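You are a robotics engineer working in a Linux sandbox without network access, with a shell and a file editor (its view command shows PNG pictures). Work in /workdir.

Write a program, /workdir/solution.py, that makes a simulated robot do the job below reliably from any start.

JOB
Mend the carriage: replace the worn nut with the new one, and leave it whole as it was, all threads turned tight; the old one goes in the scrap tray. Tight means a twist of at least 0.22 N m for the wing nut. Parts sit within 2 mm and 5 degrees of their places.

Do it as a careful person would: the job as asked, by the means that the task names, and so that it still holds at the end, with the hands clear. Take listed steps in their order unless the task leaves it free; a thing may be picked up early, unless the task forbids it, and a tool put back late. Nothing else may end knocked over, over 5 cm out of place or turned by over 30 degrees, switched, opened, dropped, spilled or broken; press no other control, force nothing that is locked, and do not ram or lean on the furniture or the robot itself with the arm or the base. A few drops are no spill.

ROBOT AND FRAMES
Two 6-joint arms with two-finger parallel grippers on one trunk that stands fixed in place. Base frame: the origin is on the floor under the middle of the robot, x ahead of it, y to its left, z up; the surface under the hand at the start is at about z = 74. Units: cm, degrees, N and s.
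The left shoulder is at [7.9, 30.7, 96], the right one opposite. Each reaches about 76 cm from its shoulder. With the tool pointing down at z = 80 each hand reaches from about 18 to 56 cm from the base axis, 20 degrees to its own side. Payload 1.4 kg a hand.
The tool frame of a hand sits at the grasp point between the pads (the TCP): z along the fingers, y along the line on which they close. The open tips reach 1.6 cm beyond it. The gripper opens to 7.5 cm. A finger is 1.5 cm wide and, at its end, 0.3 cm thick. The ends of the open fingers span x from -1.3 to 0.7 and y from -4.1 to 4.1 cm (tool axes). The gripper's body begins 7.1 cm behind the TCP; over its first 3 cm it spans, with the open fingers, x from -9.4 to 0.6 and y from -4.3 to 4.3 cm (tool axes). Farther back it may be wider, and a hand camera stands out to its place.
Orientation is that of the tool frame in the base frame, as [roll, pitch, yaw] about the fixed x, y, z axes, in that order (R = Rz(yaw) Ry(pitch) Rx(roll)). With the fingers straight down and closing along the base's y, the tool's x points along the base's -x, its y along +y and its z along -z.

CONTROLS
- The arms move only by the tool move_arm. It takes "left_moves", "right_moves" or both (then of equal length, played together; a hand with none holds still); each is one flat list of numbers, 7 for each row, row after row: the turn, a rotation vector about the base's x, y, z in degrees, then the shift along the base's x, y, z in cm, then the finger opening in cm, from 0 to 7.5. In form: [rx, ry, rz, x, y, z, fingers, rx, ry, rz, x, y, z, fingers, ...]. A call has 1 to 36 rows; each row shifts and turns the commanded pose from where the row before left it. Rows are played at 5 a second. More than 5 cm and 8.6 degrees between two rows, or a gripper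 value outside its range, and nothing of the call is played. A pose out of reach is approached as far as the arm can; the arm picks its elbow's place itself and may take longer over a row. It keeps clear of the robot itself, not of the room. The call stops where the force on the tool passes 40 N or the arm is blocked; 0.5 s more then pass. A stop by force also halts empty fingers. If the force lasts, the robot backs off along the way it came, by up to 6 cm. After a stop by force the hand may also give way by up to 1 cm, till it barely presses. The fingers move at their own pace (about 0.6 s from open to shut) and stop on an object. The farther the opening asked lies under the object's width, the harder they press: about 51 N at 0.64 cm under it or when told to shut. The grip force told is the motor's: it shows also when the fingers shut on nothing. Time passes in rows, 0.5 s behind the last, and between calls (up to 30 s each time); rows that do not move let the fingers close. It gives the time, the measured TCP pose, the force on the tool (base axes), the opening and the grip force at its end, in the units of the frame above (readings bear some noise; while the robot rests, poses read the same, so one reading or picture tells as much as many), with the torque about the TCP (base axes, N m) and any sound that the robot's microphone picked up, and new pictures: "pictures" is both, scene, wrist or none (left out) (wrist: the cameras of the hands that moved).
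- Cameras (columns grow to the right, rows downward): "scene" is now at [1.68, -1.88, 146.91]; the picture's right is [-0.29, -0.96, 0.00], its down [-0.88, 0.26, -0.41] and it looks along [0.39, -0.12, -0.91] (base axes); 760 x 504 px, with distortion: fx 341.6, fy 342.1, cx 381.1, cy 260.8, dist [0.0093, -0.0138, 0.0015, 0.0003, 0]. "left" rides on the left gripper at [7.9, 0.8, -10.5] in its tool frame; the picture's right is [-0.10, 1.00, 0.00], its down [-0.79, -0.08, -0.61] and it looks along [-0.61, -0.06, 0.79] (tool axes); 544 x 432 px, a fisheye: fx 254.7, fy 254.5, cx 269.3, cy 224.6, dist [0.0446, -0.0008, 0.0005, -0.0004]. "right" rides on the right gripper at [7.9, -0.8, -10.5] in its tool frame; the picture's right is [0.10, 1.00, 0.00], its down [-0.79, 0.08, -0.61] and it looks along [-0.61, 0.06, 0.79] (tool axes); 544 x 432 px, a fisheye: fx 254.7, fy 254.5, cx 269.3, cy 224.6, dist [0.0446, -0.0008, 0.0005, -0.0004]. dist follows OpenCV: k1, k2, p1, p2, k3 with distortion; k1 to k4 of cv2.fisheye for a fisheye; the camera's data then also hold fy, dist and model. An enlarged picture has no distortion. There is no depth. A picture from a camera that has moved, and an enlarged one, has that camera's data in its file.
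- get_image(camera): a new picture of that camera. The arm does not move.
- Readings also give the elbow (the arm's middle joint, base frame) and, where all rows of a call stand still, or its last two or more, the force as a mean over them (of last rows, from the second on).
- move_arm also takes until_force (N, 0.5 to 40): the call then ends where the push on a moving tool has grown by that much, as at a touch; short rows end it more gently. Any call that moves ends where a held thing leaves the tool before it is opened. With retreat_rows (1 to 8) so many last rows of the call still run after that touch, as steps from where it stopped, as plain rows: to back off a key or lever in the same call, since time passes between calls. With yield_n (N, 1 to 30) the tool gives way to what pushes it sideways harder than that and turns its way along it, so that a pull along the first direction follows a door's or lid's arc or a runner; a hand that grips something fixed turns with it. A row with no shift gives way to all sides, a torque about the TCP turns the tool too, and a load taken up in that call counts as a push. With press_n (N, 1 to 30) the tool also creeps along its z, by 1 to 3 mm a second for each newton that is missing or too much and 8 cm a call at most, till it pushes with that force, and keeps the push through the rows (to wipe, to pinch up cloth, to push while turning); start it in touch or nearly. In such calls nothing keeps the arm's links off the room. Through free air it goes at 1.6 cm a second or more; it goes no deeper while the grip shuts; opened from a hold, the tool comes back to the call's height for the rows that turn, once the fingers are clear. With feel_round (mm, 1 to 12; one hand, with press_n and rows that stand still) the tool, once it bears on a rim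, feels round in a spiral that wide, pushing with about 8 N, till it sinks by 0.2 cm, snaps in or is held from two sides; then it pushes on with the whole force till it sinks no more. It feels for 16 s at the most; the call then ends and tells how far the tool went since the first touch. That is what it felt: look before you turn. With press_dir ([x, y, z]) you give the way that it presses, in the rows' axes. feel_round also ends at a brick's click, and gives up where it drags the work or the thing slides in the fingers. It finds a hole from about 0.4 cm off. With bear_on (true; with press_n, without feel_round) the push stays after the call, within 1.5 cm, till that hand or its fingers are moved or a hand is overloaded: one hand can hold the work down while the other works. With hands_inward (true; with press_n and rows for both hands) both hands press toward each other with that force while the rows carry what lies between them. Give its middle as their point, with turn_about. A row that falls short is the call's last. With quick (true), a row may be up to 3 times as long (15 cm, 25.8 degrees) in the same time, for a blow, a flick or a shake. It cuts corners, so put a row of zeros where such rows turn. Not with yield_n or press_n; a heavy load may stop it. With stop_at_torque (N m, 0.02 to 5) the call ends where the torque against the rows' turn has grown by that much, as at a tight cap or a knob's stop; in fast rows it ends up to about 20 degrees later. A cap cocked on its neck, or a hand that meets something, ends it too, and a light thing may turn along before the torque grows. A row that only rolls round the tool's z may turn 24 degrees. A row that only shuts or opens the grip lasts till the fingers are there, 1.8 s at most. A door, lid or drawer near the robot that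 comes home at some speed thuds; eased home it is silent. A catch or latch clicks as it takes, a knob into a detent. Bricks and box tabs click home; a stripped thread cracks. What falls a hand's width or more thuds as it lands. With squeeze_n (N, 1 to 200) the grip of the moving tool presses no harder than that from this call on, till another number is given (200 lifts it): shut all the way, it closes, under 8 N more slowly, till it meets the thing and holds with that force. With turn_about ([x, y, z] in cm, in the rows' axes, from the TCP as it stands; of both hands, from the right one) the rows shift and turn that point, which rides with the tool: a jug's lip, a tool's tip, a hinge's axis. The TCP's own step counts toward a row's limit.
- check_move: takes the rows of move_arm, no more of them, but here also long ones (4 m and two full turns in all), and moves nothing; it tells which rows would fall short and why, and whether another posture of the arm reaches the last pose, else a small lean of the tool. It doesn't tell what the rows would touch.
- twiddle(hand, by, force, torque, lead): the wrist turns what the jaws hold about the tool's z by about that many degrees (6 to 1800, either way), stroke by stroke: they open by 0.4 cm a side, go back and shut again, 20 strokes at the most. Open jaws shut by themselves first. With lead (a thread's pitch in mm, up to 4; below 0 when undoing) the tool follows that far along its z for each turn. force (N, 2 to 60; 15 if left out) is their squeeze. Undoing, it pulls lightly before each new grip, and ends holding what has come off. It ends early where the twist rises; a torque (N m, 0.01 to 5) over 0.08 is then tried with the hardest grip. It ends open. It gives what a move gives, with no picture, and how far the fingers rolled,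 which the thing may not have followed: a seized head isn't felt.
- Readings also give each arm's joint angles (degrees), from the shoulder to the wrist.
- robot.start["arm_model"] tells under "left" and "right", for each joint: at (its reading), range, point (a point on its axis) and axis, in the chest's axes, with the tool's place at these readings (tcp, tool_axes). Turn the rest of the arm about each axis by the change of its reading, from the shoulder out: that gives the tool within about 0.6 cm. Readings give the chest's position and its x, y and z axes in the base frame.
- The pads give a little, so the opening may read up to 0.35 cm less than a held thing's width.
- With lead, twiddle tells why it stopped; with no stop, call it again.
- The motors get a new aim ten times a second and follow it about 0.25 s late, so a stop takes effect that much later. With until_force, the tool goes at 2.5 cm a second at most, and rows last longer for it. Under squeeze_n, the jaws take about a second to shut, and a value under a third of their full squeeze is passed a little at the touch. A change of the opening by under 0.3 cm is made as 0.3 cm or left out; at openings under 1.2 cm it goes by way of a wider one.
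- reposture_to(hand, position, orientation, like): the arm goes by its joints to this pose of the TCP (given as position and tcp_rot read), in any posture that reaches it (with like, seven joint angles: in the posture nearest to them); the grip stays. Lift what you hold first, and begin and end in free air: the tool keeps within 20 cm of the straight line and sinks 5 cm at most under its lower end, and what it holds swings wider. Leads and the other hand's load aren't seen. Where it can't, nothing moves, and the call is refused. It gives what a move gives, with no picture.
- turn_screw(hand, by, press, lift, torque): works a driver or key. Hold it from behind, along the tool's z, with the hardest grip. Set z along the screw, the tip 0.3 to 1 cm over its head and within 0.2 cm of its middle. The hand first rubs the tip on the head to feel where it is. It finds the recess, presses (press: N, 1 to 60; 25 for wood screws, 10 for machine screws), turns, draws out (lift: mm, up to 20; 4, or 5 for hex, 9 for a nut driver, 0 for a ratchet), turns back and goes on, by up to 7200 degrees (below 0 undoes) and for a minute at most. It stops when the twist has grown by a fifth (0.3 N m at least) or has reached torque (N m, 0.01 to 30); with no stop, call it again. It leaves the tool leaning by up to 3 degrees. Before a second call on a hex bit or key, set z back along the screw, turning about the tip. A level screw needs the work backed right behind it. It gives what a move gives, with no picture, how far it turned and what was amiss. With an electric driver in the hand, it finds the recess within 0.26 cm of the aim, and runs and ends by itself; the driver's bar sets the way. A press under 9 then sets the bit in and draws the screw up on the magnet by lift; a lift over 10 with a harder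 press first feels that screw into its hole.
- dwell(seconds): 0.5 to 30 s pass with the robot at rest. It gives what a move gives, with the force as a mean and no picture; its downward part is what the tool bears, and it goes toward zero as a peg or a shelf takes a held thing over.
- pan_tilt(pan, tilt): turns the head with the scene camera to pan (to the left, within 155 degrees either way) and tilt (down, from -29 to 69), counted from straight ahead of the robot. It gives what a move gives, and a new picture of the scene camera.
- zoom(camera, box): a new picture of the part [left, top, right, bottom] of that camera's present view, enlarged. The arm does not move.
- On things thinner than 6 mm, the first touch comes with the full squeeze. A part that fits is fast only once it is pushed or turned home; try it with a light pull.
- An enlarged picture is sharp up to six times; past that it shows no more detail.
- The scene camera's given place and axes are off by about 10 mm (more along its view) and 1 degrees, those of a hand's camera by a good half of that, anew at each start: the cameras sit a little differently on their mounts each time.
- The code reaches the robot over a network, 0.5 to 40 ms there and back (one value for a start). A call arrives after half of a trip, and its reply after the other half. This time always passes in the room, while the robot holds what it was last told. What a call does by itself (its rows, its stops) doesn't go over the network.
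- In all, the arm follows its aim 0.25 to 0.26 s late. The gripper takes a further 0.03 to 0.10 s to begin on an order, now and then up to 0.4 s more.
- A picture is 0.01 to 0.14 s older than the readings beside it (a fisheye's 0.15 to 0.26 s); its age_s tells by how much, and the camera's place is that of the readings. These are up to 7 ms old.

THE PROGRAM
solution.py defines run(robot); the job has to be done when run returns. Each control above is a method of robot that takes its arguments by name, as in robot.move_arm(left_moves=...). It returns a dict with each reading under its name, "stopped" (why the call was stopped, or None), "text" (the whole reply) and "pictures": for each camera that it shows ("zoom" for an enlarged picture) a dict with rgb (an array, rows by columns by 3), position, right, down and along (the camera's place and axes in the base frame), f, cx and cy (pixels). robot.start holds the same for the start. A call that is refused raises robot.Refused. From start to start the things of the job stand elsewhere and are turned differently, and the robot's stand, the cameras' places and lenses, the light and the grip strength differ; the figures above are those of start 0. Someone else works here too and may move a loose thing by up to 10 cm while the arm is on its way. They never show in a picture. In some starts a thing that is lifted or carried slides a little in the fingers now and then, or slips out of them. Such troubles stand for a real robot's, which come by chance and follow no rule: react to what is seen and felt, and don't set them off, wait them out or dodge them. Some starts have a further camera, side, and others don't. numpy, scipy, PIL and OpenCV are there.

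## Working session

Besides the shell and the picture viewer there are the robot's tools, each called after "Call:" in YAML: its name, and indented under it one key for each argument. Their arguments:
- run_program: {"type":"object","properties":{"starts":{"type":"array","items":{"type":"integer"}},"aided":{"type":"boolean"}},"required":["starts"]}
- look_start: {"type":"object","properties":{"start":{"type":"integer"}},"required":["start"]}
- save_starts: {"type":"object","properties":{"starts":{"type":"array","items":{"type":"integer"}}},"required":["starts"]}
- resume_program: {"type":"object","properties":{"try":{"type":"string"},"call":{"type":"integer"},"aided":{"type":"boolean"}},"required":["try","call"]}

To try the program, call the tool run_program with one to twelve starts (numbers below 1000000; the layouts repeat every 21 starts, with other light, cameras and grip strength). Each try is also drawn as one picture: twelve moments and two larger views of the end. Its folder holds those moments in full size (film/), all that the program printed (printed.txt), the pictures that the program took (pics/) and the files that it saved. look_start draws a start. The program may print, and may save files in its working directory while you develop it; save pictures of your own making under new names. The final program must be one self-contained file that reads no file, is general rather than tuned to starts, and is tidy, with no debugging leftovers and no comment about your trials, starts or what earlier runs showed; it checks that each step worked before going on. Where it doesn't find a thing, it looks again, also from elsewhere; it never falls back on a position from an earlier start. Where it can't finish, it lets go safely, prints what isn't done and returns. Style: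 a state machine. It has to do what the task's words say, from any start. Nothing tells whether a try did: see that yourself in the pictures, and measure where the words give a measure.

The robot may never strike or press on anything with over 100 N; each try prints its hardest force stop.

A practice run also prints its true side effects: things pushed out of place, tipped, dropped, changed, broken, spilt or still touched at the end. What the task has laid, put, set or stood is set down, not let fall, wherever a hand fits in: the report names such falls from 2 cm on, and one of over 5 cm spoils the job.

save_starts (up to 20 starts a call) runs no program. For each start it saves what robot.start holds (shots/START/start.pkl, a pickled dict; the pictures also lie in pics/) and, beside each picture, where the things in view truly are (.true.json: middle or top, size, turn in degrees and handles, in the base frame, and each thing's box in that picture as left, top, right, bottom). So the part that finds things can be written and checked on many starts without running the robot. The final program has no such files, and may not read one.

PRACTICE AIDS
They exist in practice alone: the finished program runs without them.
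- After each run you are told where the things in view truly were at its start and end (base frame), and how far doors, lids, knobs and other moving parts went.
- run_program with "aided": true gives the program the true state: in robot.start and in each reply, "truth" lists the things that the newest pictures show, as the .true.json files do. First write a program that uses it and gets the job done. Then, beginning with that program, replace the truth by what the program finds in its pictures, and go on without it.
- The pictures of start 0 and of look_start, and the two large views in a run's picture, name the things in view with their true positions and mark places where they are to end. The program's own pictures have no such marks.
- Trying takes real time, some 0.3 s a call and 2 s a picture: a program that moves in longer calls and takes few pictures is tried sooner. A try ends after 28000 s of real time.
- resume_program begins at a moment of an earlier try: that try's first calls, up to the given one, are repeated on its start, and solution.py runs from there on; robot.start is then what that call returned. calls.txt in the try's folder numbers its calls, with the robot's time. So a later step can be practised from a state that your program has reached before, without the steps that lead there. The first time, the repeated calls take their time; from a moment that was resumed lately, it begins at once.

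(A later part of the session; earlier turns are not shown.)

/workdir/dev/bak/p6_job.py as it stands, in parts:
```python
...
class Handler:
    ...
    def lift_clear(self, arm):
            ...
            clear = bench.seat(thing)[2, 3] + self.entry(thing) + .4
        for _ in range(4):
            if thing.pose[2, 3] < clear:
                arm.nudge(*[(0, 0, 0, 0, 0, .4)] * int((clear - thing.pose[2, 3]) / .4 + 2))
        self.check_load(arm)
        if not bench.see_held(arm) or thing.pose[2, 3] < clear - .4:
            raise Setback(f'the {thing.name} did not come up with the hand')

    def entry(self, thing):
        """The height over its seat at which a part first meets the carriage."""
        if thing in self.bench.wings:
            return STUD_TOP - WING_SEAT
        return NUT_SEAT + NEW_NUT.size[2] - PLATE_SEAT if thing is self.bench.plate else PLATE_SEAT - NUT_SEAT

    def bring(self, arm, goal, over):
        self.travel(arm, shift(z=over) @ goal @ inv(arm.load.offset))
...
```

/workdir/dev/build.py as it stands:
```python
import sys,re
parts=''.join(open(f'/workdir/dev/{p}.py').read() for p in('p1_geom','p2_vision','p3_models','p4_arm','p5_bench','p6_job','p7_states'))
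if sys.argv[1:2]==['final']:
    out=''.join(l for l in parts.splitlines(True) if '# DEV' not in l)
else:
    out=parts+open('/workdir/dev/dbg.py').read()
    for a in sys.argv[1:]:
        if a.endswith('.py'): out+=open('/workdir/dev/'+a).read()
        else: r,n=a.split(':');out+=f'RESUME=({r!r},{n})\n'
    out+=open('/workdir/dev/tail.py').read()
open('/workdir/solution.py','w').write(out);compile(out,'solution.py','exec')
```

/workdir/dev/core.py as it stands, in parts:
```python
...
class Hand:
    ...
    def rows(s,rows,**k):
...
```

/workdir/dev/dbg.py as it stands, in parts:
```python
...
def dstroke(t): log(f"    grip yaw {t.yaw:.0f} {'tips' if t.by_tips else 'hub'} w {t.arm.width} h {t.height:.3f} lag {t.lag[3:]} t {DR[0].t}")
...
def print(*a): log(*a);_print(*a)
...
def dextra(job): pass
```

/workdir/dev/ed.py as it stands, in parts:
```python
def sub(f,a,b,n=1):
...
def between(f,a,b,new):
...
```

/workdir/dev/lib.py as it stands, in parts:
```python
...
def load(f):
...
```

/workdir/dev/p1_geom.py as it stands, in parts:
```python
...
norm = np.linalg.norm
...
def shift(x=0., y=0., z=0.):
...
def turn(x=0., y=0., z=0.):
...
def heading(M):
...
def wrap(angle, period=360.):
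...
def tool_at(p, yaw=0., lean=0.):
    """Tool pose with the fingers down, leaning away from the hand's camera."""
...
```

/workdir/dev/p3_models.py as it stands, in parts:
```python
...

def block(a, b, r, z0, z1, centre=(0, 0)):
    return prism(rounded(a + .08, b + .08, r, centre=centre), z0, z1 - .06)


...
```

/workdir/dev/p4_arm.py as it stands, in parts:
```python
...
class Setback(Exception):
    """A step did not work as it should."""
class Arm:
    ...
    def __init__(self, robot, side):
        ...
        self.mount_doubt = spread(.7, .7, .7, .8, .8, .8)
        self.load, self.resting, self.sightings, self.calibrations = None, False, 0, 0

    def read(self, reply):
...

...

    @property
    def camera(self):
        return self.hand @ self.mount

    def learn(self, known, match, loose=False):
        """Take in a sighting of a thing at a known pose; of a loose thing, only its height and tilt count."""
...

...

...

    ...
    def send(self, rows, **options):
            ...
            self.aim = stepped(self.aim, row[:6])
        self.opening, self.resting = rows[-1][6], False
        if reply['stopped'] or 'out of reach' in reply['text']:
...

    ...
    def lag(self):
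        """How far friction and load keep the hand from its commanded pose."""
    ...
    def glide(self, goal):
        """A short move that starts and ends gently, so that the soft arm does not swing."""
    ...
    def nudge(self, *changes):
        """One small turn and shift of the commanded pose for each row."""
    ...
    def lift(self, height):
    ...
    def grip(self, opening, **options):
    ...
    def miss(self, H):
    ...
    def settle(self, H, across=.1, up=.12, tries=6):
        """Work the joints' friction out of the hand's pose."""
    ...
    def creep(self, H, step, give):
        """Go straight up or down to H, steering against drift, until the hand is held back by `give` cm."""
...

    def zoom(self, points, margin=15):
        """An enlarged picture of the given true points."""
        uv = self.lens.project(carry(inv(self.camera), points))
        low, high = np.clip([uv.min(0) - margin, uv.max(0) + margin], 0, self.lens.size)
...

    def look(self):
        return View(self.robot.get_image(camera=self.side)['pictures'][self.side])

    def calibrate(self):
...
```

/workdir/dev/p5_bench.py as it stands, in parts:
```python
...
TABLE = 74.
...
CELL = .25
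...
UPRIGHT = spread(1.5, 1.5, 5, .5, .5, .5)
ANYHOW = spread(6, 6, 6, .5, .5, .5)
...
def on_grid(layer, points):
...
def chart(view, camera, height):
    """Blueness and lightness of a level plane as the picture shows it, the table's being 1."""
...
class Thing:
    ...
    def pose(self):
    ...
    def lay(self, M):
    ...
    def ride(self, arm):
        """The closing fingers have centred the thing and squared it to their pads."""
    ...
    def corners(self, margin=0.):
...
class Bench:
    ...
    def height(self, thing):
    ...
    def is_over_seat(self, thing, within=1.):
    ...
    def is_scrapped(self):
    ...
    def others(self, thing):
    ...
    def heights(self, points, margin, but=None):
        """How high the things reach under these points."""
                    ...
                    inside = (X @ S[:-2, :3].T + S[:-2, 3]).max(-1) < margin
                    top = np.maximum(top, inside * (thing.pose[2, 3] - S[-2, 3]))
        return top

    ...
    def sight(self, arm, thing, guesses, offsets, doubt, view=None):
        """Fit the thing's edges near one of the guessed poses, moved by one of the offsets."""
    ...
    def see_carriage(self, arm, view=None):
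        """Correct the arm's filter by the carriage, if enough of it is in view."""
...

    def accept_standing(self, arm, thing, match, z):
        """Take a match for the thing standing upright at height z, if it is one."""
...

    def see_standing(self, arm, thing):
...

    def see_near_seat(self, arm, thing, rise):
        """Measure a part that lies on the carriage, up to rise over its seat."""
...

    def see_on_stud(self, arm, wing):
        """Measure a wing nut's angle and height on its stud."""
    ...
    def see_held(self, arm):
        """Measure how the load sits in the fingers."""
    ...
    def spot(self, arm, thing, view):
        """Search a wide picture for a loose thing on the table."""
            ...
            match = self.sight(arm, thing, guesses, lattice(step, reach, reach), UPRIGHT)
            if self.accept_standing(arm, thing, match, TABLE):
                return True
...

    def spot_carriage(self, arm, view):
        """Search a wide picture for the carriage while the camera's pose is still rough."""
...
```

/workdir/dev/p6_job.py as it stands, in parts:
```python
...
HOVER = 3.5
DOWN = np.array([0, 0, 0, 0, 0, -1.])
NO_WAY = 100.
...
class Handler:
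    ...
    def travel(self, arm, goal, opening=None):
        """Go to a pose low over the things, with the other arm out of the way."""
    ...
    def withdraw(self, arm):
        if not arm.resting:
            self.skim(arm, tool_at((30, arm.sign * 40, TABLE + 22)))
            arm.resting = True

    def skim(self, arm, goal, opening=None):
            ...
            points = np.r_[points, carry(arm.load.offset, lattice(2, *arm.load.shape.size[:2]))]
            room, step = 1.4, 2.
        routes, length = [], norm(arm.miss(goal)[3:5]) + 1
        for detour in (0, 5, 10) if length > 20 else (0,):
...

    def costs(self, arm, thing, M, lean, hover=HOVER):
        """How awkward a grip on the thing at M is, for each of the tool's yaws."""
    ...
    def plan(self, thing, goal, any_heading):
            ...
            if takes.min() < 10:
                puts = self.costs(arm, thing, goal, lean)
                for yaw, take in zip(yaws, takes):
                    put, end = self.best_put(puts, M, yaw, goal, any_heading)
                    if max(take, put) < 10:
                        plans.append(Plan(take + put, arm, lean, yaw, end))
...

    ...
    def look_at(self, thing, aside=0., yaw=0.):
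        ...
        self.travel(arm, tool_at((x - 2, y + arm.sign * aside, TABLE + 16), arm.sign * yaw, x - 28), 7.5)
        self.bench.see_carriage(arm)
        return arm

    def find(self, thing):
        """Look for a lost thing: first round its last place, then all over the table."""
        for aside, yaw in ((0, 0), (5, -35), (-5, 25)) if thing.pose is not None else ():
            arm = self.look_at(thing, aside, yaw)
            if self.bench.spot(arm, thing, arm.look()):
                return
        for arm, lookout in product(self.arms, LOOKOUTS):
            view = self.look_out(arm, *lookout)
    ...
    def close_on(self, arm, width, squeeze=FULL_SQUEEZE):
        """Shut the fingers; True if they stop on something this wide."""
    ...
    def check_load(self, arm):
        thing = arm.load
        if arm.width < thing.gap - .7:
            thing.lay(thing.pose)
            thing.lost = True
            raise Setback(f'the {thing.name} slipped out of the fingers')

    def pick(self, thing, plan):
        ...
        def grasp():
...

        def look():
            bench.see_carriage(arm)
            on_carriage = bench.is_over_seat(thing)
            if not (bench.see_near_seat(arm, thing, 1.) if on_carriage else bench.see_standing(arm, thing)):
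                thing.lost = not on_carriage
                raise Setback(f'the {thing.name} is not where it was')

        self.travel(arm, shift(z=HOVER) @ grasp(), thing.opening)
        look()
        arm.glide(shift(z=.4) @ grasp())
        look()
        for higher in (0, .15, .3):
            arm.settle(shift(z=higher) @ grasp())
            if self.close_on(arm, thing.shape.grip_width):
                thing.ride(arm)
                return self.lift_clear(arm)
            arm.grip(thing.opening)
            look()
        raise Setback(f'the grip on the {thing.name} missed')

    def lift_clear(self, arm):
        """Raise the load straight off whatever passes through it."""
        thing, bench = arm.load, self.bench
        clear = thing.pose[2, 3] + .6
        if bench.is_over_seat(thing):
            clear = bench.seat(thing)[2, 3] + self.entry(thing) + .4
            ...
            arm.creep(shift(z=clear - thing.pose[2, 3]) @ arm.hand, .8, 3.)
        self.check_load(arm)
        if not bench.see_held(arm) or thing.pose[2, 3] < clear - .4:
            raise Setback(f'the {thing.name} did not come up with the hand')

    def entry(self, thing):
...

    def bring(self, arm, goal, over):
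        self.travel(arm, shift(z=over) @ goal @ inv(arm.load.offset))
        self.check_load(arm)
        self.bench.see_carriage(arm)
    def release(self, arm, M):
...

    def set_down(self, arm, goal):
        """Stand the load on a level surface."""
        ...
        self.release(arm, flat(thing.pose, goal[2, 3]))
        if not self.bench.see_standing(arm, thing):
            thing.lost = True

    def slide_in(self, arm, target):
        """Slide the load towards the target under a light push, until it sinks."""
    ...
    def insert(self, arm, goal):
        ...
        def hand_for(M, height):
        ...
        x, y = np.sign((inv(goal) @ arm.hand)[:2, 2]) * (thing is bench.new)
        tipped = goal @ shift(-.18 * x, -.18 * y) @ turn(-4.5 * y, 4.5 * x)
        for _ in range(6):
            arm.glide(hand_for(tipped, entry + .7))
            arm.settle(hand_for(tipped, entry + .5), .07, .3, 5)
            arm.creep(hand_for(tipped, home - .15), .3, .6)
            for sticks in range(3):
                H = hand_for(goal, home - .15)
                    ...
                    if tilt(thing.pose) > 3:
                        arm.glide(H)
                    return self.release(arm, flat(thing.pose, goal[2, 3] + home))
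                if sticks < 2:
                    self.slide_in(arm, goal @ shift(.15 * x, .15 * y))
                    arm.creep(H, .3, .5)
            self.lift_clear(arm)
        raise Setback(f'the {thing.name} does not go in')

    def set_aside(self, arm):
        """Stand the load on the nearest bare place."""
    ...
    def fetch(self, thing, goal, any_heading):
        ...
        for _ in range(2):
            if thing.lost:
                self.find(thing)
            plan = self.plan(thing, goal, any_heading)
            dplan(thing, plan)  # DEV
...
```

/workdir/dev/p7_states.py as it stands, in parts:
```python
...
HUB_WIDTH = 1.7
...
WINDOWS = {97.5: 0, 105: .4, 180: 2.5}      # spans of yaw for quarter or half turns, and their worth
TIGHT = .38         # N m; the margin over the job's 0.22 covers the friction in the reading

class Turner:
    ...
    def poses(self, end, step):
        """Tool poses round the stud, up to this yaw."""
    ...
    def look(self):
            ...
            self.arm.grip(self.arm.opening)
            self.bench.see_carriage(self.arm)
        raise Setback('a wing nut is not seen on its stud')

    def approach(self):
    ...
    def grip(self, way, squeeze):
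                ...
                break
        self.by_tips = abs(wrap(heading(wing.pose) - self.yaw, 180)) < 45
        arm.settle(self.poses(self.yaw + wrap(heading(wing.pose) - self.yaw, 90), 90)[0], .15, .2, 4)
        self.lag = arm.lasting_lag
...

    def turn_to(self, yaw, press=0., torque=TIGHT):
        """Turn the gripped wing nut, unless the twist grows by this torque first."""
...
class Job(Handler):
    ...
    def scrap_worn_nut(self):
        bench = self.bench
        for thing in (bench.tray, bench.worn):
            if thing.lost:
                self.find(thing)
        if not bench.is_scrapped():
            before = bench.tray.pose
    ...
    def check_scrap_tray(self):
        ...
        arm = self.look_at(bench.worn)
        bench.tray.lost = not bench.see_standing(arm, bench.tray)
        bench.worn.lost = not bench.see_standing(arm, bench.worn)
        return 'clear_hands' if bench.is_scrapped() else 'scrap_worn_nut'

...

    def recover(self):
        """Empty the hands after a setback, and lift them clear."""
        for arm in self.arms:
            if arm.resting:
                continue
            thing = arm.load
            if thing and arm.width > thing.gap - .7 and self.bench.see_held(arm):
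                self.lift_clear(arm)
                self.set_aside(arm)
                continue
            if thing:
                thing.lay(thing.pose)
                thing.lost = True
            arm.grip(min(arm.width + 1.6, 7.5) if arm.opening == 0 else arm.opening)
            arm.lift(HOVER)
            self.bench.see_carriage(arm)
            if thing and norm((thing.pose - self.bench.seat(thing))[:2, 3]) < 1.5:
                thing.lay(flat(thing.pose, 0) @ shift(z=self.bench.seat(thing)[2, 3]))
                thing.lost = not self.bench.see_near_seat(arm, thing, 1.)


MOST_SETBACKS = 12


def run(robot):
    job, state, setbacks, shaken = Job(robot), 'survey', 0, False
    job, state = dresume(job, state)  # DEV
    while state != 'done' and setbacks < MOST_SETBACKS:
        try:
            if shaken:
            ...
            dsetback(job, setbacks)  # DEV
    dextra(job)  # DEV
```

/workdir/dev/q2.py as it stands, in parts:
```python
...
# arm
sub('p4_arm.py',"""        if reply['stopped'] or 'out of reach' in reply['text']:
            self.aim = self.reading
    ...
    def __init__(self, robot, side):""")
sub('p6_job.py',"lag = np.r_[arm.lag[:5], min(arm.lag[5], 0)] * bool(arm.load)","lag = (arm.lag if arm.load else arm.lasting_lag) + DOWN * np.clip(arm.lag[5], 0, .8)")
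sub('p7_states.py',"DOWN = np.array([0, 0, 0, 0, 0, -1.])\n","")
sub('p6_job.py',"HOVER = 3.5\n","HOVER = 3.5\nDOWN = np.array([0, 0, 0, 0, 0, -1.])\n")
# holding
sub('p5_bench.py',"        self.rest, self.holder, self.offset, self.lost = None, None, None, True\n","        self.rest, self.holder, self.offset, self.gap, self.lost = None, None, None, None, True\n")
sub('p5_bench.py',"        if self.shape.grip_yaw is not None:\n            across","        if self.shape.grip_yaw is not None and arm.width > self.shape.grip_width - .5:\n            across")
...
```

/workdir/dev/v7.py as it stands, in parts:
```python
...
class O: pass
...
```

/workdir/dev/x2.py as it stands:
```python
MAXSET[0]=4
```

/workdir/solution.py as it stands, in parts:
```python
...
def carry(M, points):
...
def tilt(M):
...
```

```bash
cd /workdir/dev; for s in 028_start8 028_start4 028_start18 028_start9 028_start10 028_start6 025_start2 025_start3 025_start7 025_start13 025_start15 025_start19 025_start12; do echo $s; grep -A2 "twists" ../runs/$s/detail.txt | awk '/twists/{n=split($0,a," "); if(a[n]>=38){print; getline; if($0~/carriage/) getline; print}}' | cut -c1-170; done
```

```text
028_start8
    twists -21 3.71 4 8 1 2 7 9 6 8 6 4 4 6 7 5 10 7 10 12 16 13 31 37 43
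  [589] r wing nut 99 0.98 [ 0.01 -6.4   4.75] h161.6 t0.5  [([48.5, -4.4, 79.9], -108.0, 0)]
    twists -48 3.71 -8 42
  [738] l wing nut 100 0.98 [0.   6.41 4.81] h133.1 t0.5  [([48.5, 8.4, 79.9], -137.0, 0)]
028_start4
    twists -54 3.7 0 7 6 6 10 7 6 10 9 9 6 6 12 15 11 14 27 27 40
  [557] l wing nut 99 0.94 [ 0.01 -6.38  4.77] h130.0 t0.5  [([48.5, 5.6, 79.9], -140.0, 0)]
    twists -42 3.7 -2 6 2 5 8 5 6 8 7 0 8 8 10 6 12 19 26 26 45
  [707] l wing nut 102 0.98 [-0.01  6.42  4.81] h141.9 t0.5  [([48.5, 18.4, 79.9], -128.0, 0)]
028_start18
    twists -62 3.71 -3 5 9 -2 5 8 7 7 5 13 11 2 6 7 1 15 17 22 27 34 39
  [562] l wing nut 100 0.93 [ 0.   -6.42  4.76] h120.0 t0.3  [([48.5, 5.6, 79.9], -150.0, 0)]
    twists -43 3.71 21 29 42
  [717] l wing nut 99 0.93 [0.01 6.42 4.82] h139.4 t0.6  [([48.5, 18.4, 79.9], -130.0, 0)]
028_start9
    twists -46 3.72 2 8 2 6 8 8 6 4 10 8 10 11 8 9 14 21 26 13 39
  [602] l wing nut 101 0.94 [ 0.01 -6.39  4.75] h135.0 t0.8  [([53.5, 10.6, 79.9], -135.0, 0)]
    twists -35 3.72 -1 8 6 7 1 10 10 10 6 10 13 3 6 12 8 14 24 26 24 43
  [767] l wing nut 100 0.94 [-0.01  6.41  4.81] h146.7 t0.7  [([53.5, 23.4, 79.9], -123.0, 0)]
028_start10
    twists -57 3.71 1 8 10 6 7 6 4 11 4 5 9 11 8 5 11 15 17 21 41
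  [564] l wing nut 99 0.93 [ 0.   -6.39  4.76] h124.5 t0.8  [([48.5, 5.6, 79.9], -146.0, 0)]
    twists -47 3.71 8 1 5 0 9 7 6 6 6 6 10 8 8 14 29 32 28 35 59
  [721] l wing nut 102 0.97 [0.   6.42 4.82] h134.5 t0.6  [([48.5, 18.4, 79.9], -135.0, 0)]
028_start6
    twists -56 3.72 0 7 3 6 11 7 7 4 5 7 7 10 11 6 6 23 27 33 41
  [532] l wing nut 95 0.90 [ 0.03 -6.35  4.81] h130.0 t0.8  [([48.5, 5.6, 79.9], -140.0, 0)]
    twists -45 3.72 3 5 9 2 6 11 23 16 33 30 43
  [676] l wing nut 100 0.94 [0.02 6.42 4.82] h142.2 t0.5  [([48.5, 18.4, 79.9], -128.0, 0)]
025_start2
    twists -14 3.69 2 2 5 0 8 8 3 7 2 6 6 10 6 5 11 9 9 16 12 33 47
  [798] r wing nut 99 0.97 [ 0.01 -6.4   4.75] h-12.9 t0.8  [([48.5, -9.4, 79.9], -103.0, 0)]
    twists -43 3.69 -3 5 8 8 4 4 7 10 6 3 4 6 12 18 32 18 47
  [939] l wing nut 97 0.91 [-0.    6.42  4.8 ] h137.9 t0.9  [([48.5, 3.4, 79.9], -131.0, 0)]
025_start3
    twists -19 3.72 -6 5 5 6 5 8 11 7 11 10 7 4 13 3 8 8 12 19 19 26 31 42
  [585] r wing nut 97 0.97 [-0.02 -6.35  4.82] h164.6 t0.7  [([48.5, -9.4, 79.9], -105.0, 0)]
    twists -82 3.72 4 7 9 10 9 14 19 15 30 26 30 38
  [728] l wing nut 102 0.95 [0.03 6.42 4.79] h101.1 t1.1  [([48.5, 3.4, 79.9], -169.0, 0)]
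025_start7
    twists -61 3.71 -1 4 5 4 8 9 3 9 14 6 7 4 5 3 9 19 26 16 26 31 38
  [827] l wing nut 101 0.94 [ 0.01 -6.39  4.76] h121.8 t0.6  [([48.5, 5.6, 79.9], -149.0, 0)]
    twists -43 3.71 6 14 18 18 15 26 36 46
  [976] l wing nut 99 0.99 [0.02 6.41 4.8 ] h139.0 t0.4  [([48.5, 18.4, 79.9], -131.0, 0)]
025_start13
    twists -24 3.72 -1 5 6 10 7 3 7 5 5 6 6 5 7 8 7 6 12 13 18 18 20 27 31 47
  [548] r wing nut 103 0.96 [-0.   -6.39  4.77] h160.7 t0.7  [([48.5, -4.4, 79.9], -109.0, 0)]
    twists -48 3.72 -4 3 7 4 8 10 6 10 8 6 11 11 19 25 16 30 30 36 40
  [699] l wing nut 101 0.94 [0.01 6.41 4.8 ] h139.4 t0.2  [([48.5, 8.4, 79.9], -131.0, 0)]
025_start15
    twists 1 3.72 3 9 9 7 6 3 15 17 11 17 19 23 28 35 42
  [824] r wing nut 94 0.92 [-0.02 -6.36  4.85] h7.8 t1.3  [([53.5, 0.6, 79.9], -82.0, 0)]
    twists -37 3.69 4 5 7 8 9 11 8 25 20 40
  [1009] l wing nut 101 0.94 [-0.    6.42  4.82] h147.2 t0.4  [([53.5, 13.4, 79.9], -123.0, 0)]
025_start19
    twists -19 3.71 -3 6 8 8 7 6 8 6 10 6 5 9 4 11 12 11 17 21 29 28 36 58
put_on_wing_nuts: the right arm was stopped: out of reach
    twists -23 3.69 -1 60
put_on_wing_nuts: the right arm was stopped: out of reach
    twists -27 3.71 11 59
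  [627] r wing nut 96 0.96 [ 0.01 -6.37  4.76] h158.5 t0.6  [([48.5, -9.4, 79.9], -111.0, 0)]
    twists -44 3.69 -2 3 -1 5 8 4 10 9 4 3 7 9 22 12 30 21 39
  [810] l wing nut 100 0.93 [-0.    6.39  4.75] h137.6 t0.6  [([48.5, 3.4, 79.9], -133.0, 0)]
025_start12
    twists -60 3.71 2 3 9 6 5 8 9 6 0 9 -2 6 9 7 6 11 21 27 41
  [563] l wing nut 99 0.99 [ 0.   -6.39  4.76] h125.1 t0.4  [([48.5, 5.6, 79.9], -145.0, 0)]
    twists -42 3.71 -2 9 1 -1 4 9 7 6 7 9 7 6 7 8 13 13 30 19 24 40
  [722] l wing nut 100 0.99 [-0.    6.39  4.76] h142.5 t0.5  [([48.5, 18.4, 79.9], -128.0, 0)]
```

```bash
cd /workdir/dev; cat ed.py; cat > q3.py <<'E'
exec(open('ed.py').read())
# arm: rest before pictures
sub('p4_arm.py',"""        self.load, self.resting, self.sightings, self.calibrations = None, False, 0, 0
""","""        self.load, self.withdrawn, self.swinging, self.sightings, self.calibrations = None, False, False, 0, 0
""")
sub('p4_arm.py',"self.opening, self.resting = rows[-1][6], False","self.opening, self.withdrawn, self.swinging = rows[-1][6], False, True")
sub('p4_arm.py','''    def zoom(self, points, margin=15):
        """An enlarged picture of the given true points."""
''','''    def steady(self):
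        """Pictures are older than readings, so the arm has to have been at rest for a moment."""
        if self.swinging:
            self.read(self.robot.dwell(seconds=.5))
            self.swinging = False

    def zoom(self, points, margin=15):
        """An enlarged picture of the given true points."""
        self.steady()
''')
sub('p4_arm.py','''    def look(self):
''','''    def look(self):
        self.steady()
''')
sub('p4_arm.py','''    def learn(self, known''','''    @property
    def holds(self):
        return self.load is not None and abs(self.width - self.load.gap) < .7

    def learn(self, known''')
sub('p6_job.py',"""        if not arm.resting:
            self.skim(arm, tool_at((30, arm.sign * 40, TABLE + 22)))
            arm.resting = True""","""        if not arm.withdrawn:
            self.skim(arm, tool_at((30, arm.sign * 40, TABLE + 22)))
            arm.withdrawn = True""")
sub('p6_job.py',"""        thing = arm.load
        if arm.width < thing.gap - .7:
            thing.lay(thing.pose)
            thing.lost = True
            raise Setback(f'the {thing.name} slipped out of the fingers')
""","""        if not arm.holds:
            raise Setback(f'the {arm.load.name} slipped out of the fingers')
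""")
# plan margin for tipping
sub('p6_job.py',"""                puts = self.costs(arm, thing, goal, lean)
""","""                puts = self.costs(arm, thing, goal, lean)
                if thing is self.bench.new:
                    puts = np.maximum(puts, self.costs(arm, thing, goal, lean - 1.5 * TIP))
""")
sub('p6_job.py',"DOWN = np","TIP = 4.5           # degrees by which the new nut is tipped to enter its pocket\nDOWN = np")
sub('p6_job.py',"turn(-4.5 * y, 4.5 * x)","turn(-TIP * y, TIP * x)")
# pick
between('p6_job.py',"        def look():\n            bench.see_carriage(arm)\n","    def lift_clear",'''        def look():
            bench.see_carriage(arm)
            if not bench.see_again(arm, thing):
                thing.lost = True
                raise Setback(f'the {thing.name} is not where it was')

        self.travel(arm, shift(z=HOVER) @ grasp(), thing.opening)
        look()
        arm.glide(shift(z=.4) @ grasp())
        higher = 0.
        for _ in range(5):
            look()
            arm.settle(shift(z=higher) @ grasp())
            if self.close_on(arm, thing.shape.grip_width):
                thing.ride(arm)
                return self.lift_clear(arm)
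            higher += .15 * (arm.width > thing.shape.grip_width)
            arm.grip(thing.opening)
        raise Setback(f'the grip on the {thing.name} missed')

''')
sub('p6_job.py',"""        thing = arm.load
        arm.grip(thing.opening)
        thing.lay(M)
        arm.lift(HOVER)""","""        thing = arm.load
        thing.lay(M)
        arm.grip(thing.opening)
        arm.lift(HOVER)""")
sub('p6_job.py',"""        if not self.bench.see_standing(arm, thing):
            thing.lost = True
""","""        if not self.bench.see_standing(arm, thing):
            thing.lost = True
            raise Setback(f'the {thing.name} does not stand where it was put')
""")
sub('p6_job.py',"""            arm.settle(hand_for(tipped, entry + .5), .07, .3, 5)
""","""            arm.settle(hand_for(tipped, entry + .5), .07, .3, 5)
            free = arm.lag[5]
""")
sub('p6_job.py',"""                        arm.glide(H)
""","""                        arm.glide(H)
                    arm.ease_off(free + .8)
""")
sub('p6_job.py',"""                    arm.creep(H, .3, .5)
""","""                    arm.creep(H, .3, .5)
            arm.ease_off(free)
""")
sub('p4_arm.py','''    def steady(self):''','''    def ease_off(self, lag):
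        """Take back a downward push until only this much of it is left."""
        if self.lag[5] > lag + .2:
            self.nudge(*[np.r_[np.zeros(5), self.lag[5] - lag] / 4] * 4)

    def steady(self):''')
sub('p6_job.py',"""            if thing.lost:
                self.find(thing)
            plan = self.plan(thing, goal""","""            plan = self.plan(thing, goal""")
# turner
between('p7_states.py',"        self.by_tips = abs(wrap(heading(wing.pose) - self.yaw, 180)) < 45\n        arm.settle","    def turn_to",'''        for _ in range(4):
            self.by_tips = abs(wrap(heading(wing.pose) - self.yaw, 180)) < 45
            H = self.poses(self.yaw + wrap(heading(wing.pose) - self.yaw, 90), 90)[0]
            arm.settle(H, .15, .2, 4)
            self.lag = arm.lasting_lag
            if self.handler.close_on(arm, wing.shape.grip_width if self.by_tips else HUB_WIDTH, squeeze):
                dstroke(self)  # DEV
                return
            print('   regrip', DR[0].n, arm.width, arm.miss(H)[3:])  # DEV
            arm.grip(wing.opening)
            self.look()
        raise Setback('the grip on a wing nut missed')

''')
sub('p7_states.py',"TIGHT = .38 ","TIGHT = .48 ")
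sub('p7_states.py',"""            self.bench.see_carriage(self.arm)
        raise Setback('a wing nut is not seen on its stud')""","""            self.bench.see_carriage(self.arm)
        self.wing.lost = True
        raise Setback('a wing nut is not seen on its stud')""")
sub('p7_states.py',"""        for thing in (bench.tray, bench.worn):
            if thing.lost:
                self.find(thing)
        if not bench.is_scrapped():""","""        if not bench.is_scrapped():""")
sub('p7_states.py',"""        bench.tray.lost = not bench.see_standing(arm, bench.tray)
        bench.worn.lost = not bench.see_standing(arm, bench.worn)
""","""        for thing in (bench.tray, bench.worn):
            if not bench.see_again(arm, thing):
                self.find(thing)
""")
between('p7_states.py',"    def recover(self):","MOST_SETBACKS = 12",'''    def recover(self):
        """After a setback: empty the hands, lift them clear and find what has got lost."""
        bench = self.bench
        for arm in self.arms:
            if arm.holds and bench.see_held(arm):
                try:
                    self.lift_clear(arm)
                    self.set_aside(arm)
                except Setback as trouble:
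                    print(f'recover: {trouble}')
            if not arm.withdrawn:
                self.let_go(arm)
        for thing in bench.things:
            if thing.lost and thing.pose is not None:
                self.find(thing)

    def give_up(self, state):
        """Let go safely, and say which steps are left."""
        for step, arm in product((self.let_go, self.withdraw), self.arms):
            try:
                step(arm)
            except (Setback, arm.robot.Refused) as trouble:
                print(f'give_up: {trouble}')
        print('Not done:', ', '.join(STEPS[STEPS.index(state):]).replace('_', ' '))


STEPS = ['survey', 'take_off_wing_nuts', 'take_off_plate', 'scrap_worn_nut', 'seat_new_nut', 'put_on_plate',
         'put_on_wing_nuts', 'check_scrap_tray', 'clear_hands']
''')
sub('p7_states.py',"    dextra(job)  # DEV\n","""    if state != 'done':
        job.give_up(state)
    dextra(job)  # DEV
""")
sub('p6_job.py','''    def set_down(self''','''    def let_go(self, arm):
        """Lower whatever the hand holds until it rests, open the fingers and lift them clear."""
        thing = arm.load
        if arm.holds:
            arm.creep(shift(z=TABLE - thing.pose[2, 3]) @ arm.hand, .6, .8)
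        if thing:
            thing.lay(thing.pose)
            thing.lost = True
        arm.grip(max(arm.opening, min(arm.width + 1.6, 7.5)) if arm.opening == 0 else arm.opening)
        if arm.hand[2, 3] < TABLE + 12:
            arm.lift(HOVER)

    def set_down(self''')
E
python3 q3.py; grep -n "resting" p*.py dbg.py
```

```text
def sub(f,a,b,n=1):
    s=open(f).read();assert s.count(a)>=1,(f,a);open(f,'w').write(s.replace(a,b) if n==0 else s.replace(a,b,n))
def between(f,a,b,new):
    s=open(f).read();i=s.index(a);j=s.index(b,i) if b else len(s);open(f,'w').write(s[:i]+new+s[j:])
p7_states.py:97:        resting = self.wing.pose
p7_states.py:101:        if rise > 1.1 or rise > .5 and self.bench.see_held(arm) and self.wing.pose[2, 3] > resting[2, 3] + .35:
p7_states.py:103:        self.wing.lay(resting)
```

```bash
cd /workdir/dev; cat > t9.py <<'E'
# t9.py RUN a b : true places of loose things over calls (only changes)
exec(open('lib.py').read())
import sys
log=pickle.load(open(f'../runs/{sys.argv[1]}/log.pkl','rb'));a,b=int(sys.argv[2]),int(sys.argv[3]);seen=[]
for i,(n,kw,r) in enumerate(log):
    for t in r.get('truth') or []:
        if 'centre' not in t or not r['pictures'] or (len(sys.argv)>4 and sys.argv[4] not in t['name']): continue
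        c=np.array(t['centre'])
        if not any(m==t['name'] and norm(c-d)<.6 for m,d in seen):
            seen.append((t['name'],c))
            if a<=i<=b: print(i,t['name'],c,t['yaw'],t['tilt'])
E
for s in 025_start5 025_start15; do cat ../runs/$s/printed.txt | head; python3 t9.py $s 0 2000 wing; grep -n "STATE\|PLAN" ../runs/$s/detail.txt | cut -c1-100; done
```

```text
STATE survey call 0 t 0.0 cpu 1
STATE take_off_wing_nuts call 30 t 20.6 cpu 7
STATE take_off_plate call 229 t 396.1 cpu 17
STATE scrap_worn_nut call 264 t 433.8 cpu 18
STATE seat_new_nut call 295 t 473.4 cpu 19
  [314] INSERT new nut [ 1.46 -0.8   0.61  0.37  0.74  2.73] lag [-0.49  0.27 -0.59] F [4.5, -2.4, -1.4] [([48.8, 2.6, 81.6], -90.0, 2)]
  [317] INSERT new nut [ 3.33  2.33 -0.16 -0.6   0.61  0.94] lag [-0.3   0.31 -0.87] F [1.3, -0.5, -2.9] [([48.0, 2.5, 80.0], -90.0, 4)]
  [324] INSERT new nut [ 3.65  1.32  0.05 -0.51  0.32  1.15] lag [-0.51  0.21 -0.95] F [-1.6, 0.7, -2.2] [([48.1, 2.2, 80.2], -90.0, 4)]
  [333] INSERT new nut [ 3.34  0.29 -0.1  -0.09  0.11  0.22] lag [-0.45  0.07  0.24] F [3.9, -2.8, -1.0] [([48.5, 2.0, 79.3], -90.0, 3)]
STATE put_on_plate call 337 t 519.2 cpu 21
0 wing nut [48.5  8.4 79.9] -90.0 0
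0 wing nut [48.5 -4.4 79.9] -90.0 0
113 wing nut [48.5 -4.4 80.6] -150.0 0
119 wing nut [48.5 -4.3 82.5] 30.0 1
121 wing nut [ 49.2 -13.7  76.8] -66.0 1
127 wing nut [ 49.4 -14.1  75.1] -67.0 1
211 wing nut [48.5  8.4 80.6] 157.0 0
216 wing nut [48.5  8.5 82.1] -23.0 1
218 wing nut [47.7 18.6 76.7] -105.0 1
226 wing nut [47.9 18.6 75.1] -106.0 1
392 wing nut [ 43.4 -19.1  75.1] -68.0 0
412 wing nut [48.8 -4.4 83.2] -75.0 0
416 wing nut [48.6 -4.5 81.8] -76.0 1
581 wing nut [47.7 18.8 75.8] -106.0 1
584 wing nut [48.8  8.5 82.9] -105.0 1
592 wing nut [48.4  8.3 81.3] -105.0 1
1:STATE survey call 0 t 0.0 cpu 1
11:STATE take_off_wing_nuts call 30 t 20.6 cpu 7
99:STATE take_off_plate call 229 t 396.1 cpu 17
107:STATE scrap_worn_nut call 264 t 433.8 cpu 18
108:PLAN worn nut (3.7, 'right', 18, 38, '[ 50.72 -33.56  74.4 ] h-37.1 t0.0')
116:STATE seat_new_nut call 295 t 473.4 cpu 19
117:PLAN new nut (3.73, 'left', 12, 45, '[47.82  2.84 77.2 ] h0.4 t0.0')
131:STATE put_on_plate call 337 t 519.2 cpu 21
132:PLAN keeper plate (3.88, 'left', 12, -90, '[47.82  2.84 78.  ] h0.4 t0.0')
148:STATE put_on_wing_nuts call 387 t 567.8 cpu 22
149:PLAN wing nut (2.65, 'right', 12, 23, '[47.86 -3.56 79.5 ] h-165.0 t0.0')
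169:STATE put_on_wing_nuts call 396 t 581.5 cpu 22
171:PLAN wing nut (2.65, 'right', 12, 23, '[47.86 -3.56 79.5 ] h15.0 t0.0')
183:STATE put_on_wing_nuts call 433 t 613.0 cpu 24
227:PLAN wing nut (2.56, 'left', 12, -16, '[47.78  9.24 79.5 ] h165.0 t0.0')
240:STATE put_on_wing_nuts call 605 t 855.1 cpu 29
285:STATE check_scrap_tray call 714 t 1035.4 cpu 33
289:STATE clear_hands call 720 t 1042.6 cpu 34
STATE survey call 0 t 0.0 cpu 1
STATE take_off_wing_nuts call 43 t 32.3 cpu 12
STATE take_off_plate call 349 t 523.7 cpu 25
STATE scrap_worn_nut call 380 t 559.6 cpu 26
STATE seat_new_nut call 414 t 604.4 cpu 27
  [436] INSERT new nut [ 0.91 -0.31  0.63  0.07  0.21  1.9 ] lag [-0.61  0.45 -0.87] F [-6.8, 3.1, -2.9] [([53.7, 7.1, 81.0], 90.0, 1)]
  [439] INSERT new nut [ 4.26  3.95 -0.43  0.19  0.24  1.58] lag [-0.28  0.51 -0.92] F [6.5, -3.2, -3.7] [([53.8, 7.1, 80.4], 89.0, 6)]
  [443] INSERT new nut [ 4.92  4.97  0.22 -0.2   0.23  1.  ] lag [-0.18  0.54 -1.18] F [-1.5, 0.6, -3.3] [([53.5, 7.0, 80.1], 90.0, 7)]
  [450] INSERT new nut [ 4.72  4.64 -0.45 -0.11  0.13  0.37] lag [ 0.09  0.45 -0.31] F [2.1, -1.4, 0.3] [([53.6, 6.9, 79.4], 90.0, 7)]
  [455] INSERT new nut [ 4.05  3.4   0.1  -0.11  0.12  0.31] lag [0.24 0.27 0.52] F [7.9, -3.7, 2.2] [([53.6, 6.9, 79.4], 90.0, 5)]
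0 wing nut [53.5 13.4 79.9] -90.0 0
0 wing nut [53.5  0.6 79.9] -90.0 0
202 wing nut [53.5  0.6 80.6] 91.0 0
223 wing nut [53.1  0.5 82.3] 1.0 1
225 wing nut [42.4 -0.3 76.2] -43.0 4
233 wing nut [43.1  0.1 75.1] -43.0 1
329 wing nut [53.5 13.4 80.6] 160.0 0
335 wing nut [53.7 13.4 82.2] -20.0 1
337 wing nut [49.1 24.  76.3] -95.0 1
346 wing nut [49.3 24.  75.1] -95.0 1
536 wing nut [43.7  9.5 75.1] -23.0 0
606 wing nut [43.6  9.3 75.9] -23.0 0
609 wing nut [53.4  1.2 83. ] -50.0 1
613 wing nut [53.4  0.6 81.4] -51.0 3
842 wing nut [53.9 13.4 83. ] -102.0 1
846 wing nut [53.3 13.3 81.7] -102.0 1
1:STATE survey call 0 t 0.0 cpu 1
19:STATE take_off_wing_nuts call 43 t 32.3 cpu 12
123:STATE take_off_plate call 349 t 523.7 cpu 25
131:STATE scrap_worn_nut call 380 t 559.6 cpu 26
132:PLAN worn nut (5.84, 'right', 30, 38, '[ 55.29 -30.36  74.4 ] h-40.1 t0.0')
140:STATE seat_new_nut call 414 t 604.4 cpu 27
141:PLAN new nut (4.18, 'left', 18, 22, '[53.74  6.83 77.2 ] h-2.6 t0.0')
185:STATE put_on_plate call 533 t 703.0 cpu 30
186:PLAN keeper plate (5.0, 'left', 18, -93, '[53.74  6.83 78.  ] h-2.6 t0.0')
201:STATE put_on_wing_nuts call 579 t 746.9 cpu 32
202:PLAN wing nut (4.64, 'right', 24, 44, '[53.44  0.44 79.5 ] h-142.5 t0.0')
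221:STATE put_on_wing_nuts call 587 t 760.9 cpu 32
224:PLAN wing nut (4.97, 'right', 24, 65, '[53.44  0.44 79.5 ] h37.5 t0.0')
237:STATE put_on_wing_nuts call 628 t 805.8 cpu 34
318:PLAN wing nut (2.62, 'left', 12, -8, '[54.03 13.22 79.5 ] h165.0 t0.0')
333:STATE put_on_wing_nuts call 873 t 1122.4 cpu 43
393:STATE check_scrap_tray call 1010 t 1327.8 cpu 50
397:STATE clear_hands call 1016 t 1334.8 cpu 51
```

```bash
cd /workdir/dev; cat > q4.py <<'E'
exec(open('ed.py').read())
between('p5_bench.py',"    def accept_standing(self","    def see_near_seat",'''    def accept(self, arm, thing, match):
        """Take a match for the thing at rest, if it is one: upright on a level surface, or clearly seen on one."""
        if not match:
            return False
        M = arm.camera @ match.M
        floor = float(self.heights(M[:3, 3], 0, thing))
        if tilt(M) < 6 and abs(M[2, 3] - floor) < 1.2 and floor < TABLE + .5:
            arm.learn(flat(M, floor), match, loose=True)
            thing.lay(flat(arm.camera @ match.M, floor))
            return True
        X = carry(M, thing.corners())
        if match.share > .85 and match.count > 45 and -1.5 < (X[:, 2] - self.heights(X, .5, thing)).min() < 1:
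            thing.lay(M)
            return True
        return False

    def see_again(self, arm, thing):
        """Measure a thing close to where it was last known to rest."""
        if self.is_over_seat(thing):
            return self.see_near_seat(arm, thing, max(1., 2 * self.height(thing)))
        guesses = [spin(thing.pose, angle) for angle in sweep(8, 8)]
        return any(self.accept(arm, thing, self.sight(arm, thing, guesses, offsets, UPRIGHT))
                   for offsets in (lattice(.1, 1, 1), lattice(.15, 2.4, 2.4)))

''')
sub('p5_bench.py',"if self.accept_standing(arm, thing, match, TABLE):","if self.accept(arm, thing, match):")
sub('p5_bench.py','''    def spot_carriage(''','''    def spot_on_seat(self, arm, thing):
        """See if a lost part has dropped back to where it belongs."""
        seat = self.seat(thing)
        if thing is self.tray or norm((thing.pose - seat)[:2, 3]) > 12:
            return False
        if thing in self.wings:
            return self.see_on_stud(arm, thing)
        guesses = [seat @ shift(z=1) @ turn(z=angle) for angle in sweep(10, 5)]
        match = self.sight(arm, thing, guesses, lattice(.2, 1.2, 1.2, 1.2), ANYHOW)
        if match and match.share > .85:
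            thing.lay(arm.camera @ match.M)
        return not thing.lost

    def spot_on_top(self, arm, thing):
        """Search the level tops of the other things round a lost thing's last place."""
        places = lattice(CELL, 11, 11) + flat(thing.pose, 0)[:3, 3]
        floors = self.heights(places, 0, thing)
        for floor, count in zip(*np.unique(floors, return_counts=True)):
            if TABLE < floor < TABLE + 5 and count * CELL ** 2 > 15:
                level = places[floors == floor]
                middle = level[np.argmin(norm(level - level.mean(0), axis=1))]
                guesses = [pose(middle) @ shift(z=floor) @ turn(z=angle) for angle in range(0, 180, 12)]
                if self.accept(arm, thing, self.sight(arm, thing, guesses, level - middle, ANYHOW)):
                    return True
        return False

    def call_roll(self, arm):
        """Notice a thing that has been moved by the bare table in its place."""
        view = arm.look()
        for thing in self.others(arm.load):
            if abs(thing.pose[2, 3] - TABLE) < .1:
                blueness = chart(view, arm.camera, thing.shape.size[2] / 2)[0]
                if (on_grid(blueness, carry(thing.pose, lattice(CELL, 1.5, 1.5))) > .75).all():
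                    thing.lost = True
                    raise Setback(f'the {thing.name} has been moved')

    def spot_carriage(''')
sub('p6_job.py',"""            if self.bench.spot(arm, thing, arm.look()):
                return
""","""            if bench.spot_on_seat(arm, thing) or bench.spot(arm, thing, arm.look()) or bench.spot_on_top(arm, thing):
                return
""")
sub('p6_job.py','''then all over the table."""
''','''then all over the table."""
        bench, thing.lost = self.bench, True
''')
sub('p6_job.py',"""            self.bench.see_carriage(arm)
            if self.bench.spot(arm, thing, view):""","""            bench.see_carriage(arm)
            if bench.spot(arm, thing, view):""")
sub('p6_job.py',"            room, step = 1.4, 2.\n","            room, step, opening = 1.4, 2., None\n")
sub('p6_job.py',"""    def bring(self, arm, goal, over):
""","""    def bring(self, arm, goal, over):
        self.bench.call_roll(arm)
""")
sub('p6_job.py',"bench.see_standing(","bench.see_again(",0)
sub('p7_states.py',"bench.see_standing(","bench.see_again(",0)
between('p7_states.py',"    def recover(self):","    def give_up",'''    def recover(self):
        """After a setback: get the hands clear, find what is lost, and put down what they still hold."""
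        bench = self.bench
        for arm in self.arms:
            if arm.load:
                try:
                    self.lift_clear(arm)
                    continue
                except Setback as trouble:
                    print(f'recover: {trouble}')
            if not arm.withdrawn:
                self.let_go(arm)
        for thing in bench.things:
            if thing.lost and thing.pose is not None:
                self.find(thing)
        for arm in self.arms:
            if arm.load:
                self.set_aside(arm)

''')
sub('p6_job.py',"""        thing, bench = arm.load, self.bench
        clear = thing.pose[2, 3] + .6
""","""        self.check_load(arm)
        thing, bench = arm.load, self.bench
        clear = thing.pose[2, 3] + .6
""")
sub('p3_models.py',"return prism(rounded(a + .08, b + .08, r, centre=centre), z0, z1 - .06)","return prism(rounded(a + .08, b + .08, r, centre=centre), z0, z1 - SINK)")
sub('p3_models.py',"def block(","SINK = .06          # solids end this far under a top, so as not to hide its edges\n\n\ndef block(")
sub('p5_bench.py',"(thing.pose[2, 3] - S[-2, 3]))","(thing.pose[2, 3] - S[-2, 3] + SINK))")
E
python3 q4.py; python3 build.py x2.py; python3 -m pyflakes ../solution.py 2>/dev/null | head; grep -n "see_standing\|accept_standing" p*.py
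```

```text
(no output)
```

```bash
cd /workdir/dev; cat > q5.py <<'E'
exec(open('ed.py').read())
sub('p5_bench.py',"""        floor = float(self.heights(M[:3, 3], 0, thing))
""","""        if any(other.shape is thing.shape and norm((other.pose - M)[:2, 3]) < 1.5 for other in self.others(thing)):
            return False
        floor = TABLE if thing is self.tray else float(self.heights(M[:3, 3], 0, thing))
""")
sub('p6_job.py',"arm.grip(max(arm.opening, min(arm.width + 1.6, 7.5)) if arm.opening == 0 else arm.opening)","arm.grip(arm.opening or min(arm.width + 1.6, 7.5))")
E
python3 q5.py; python3 build.py x2.py
```

```text
(no output)
```

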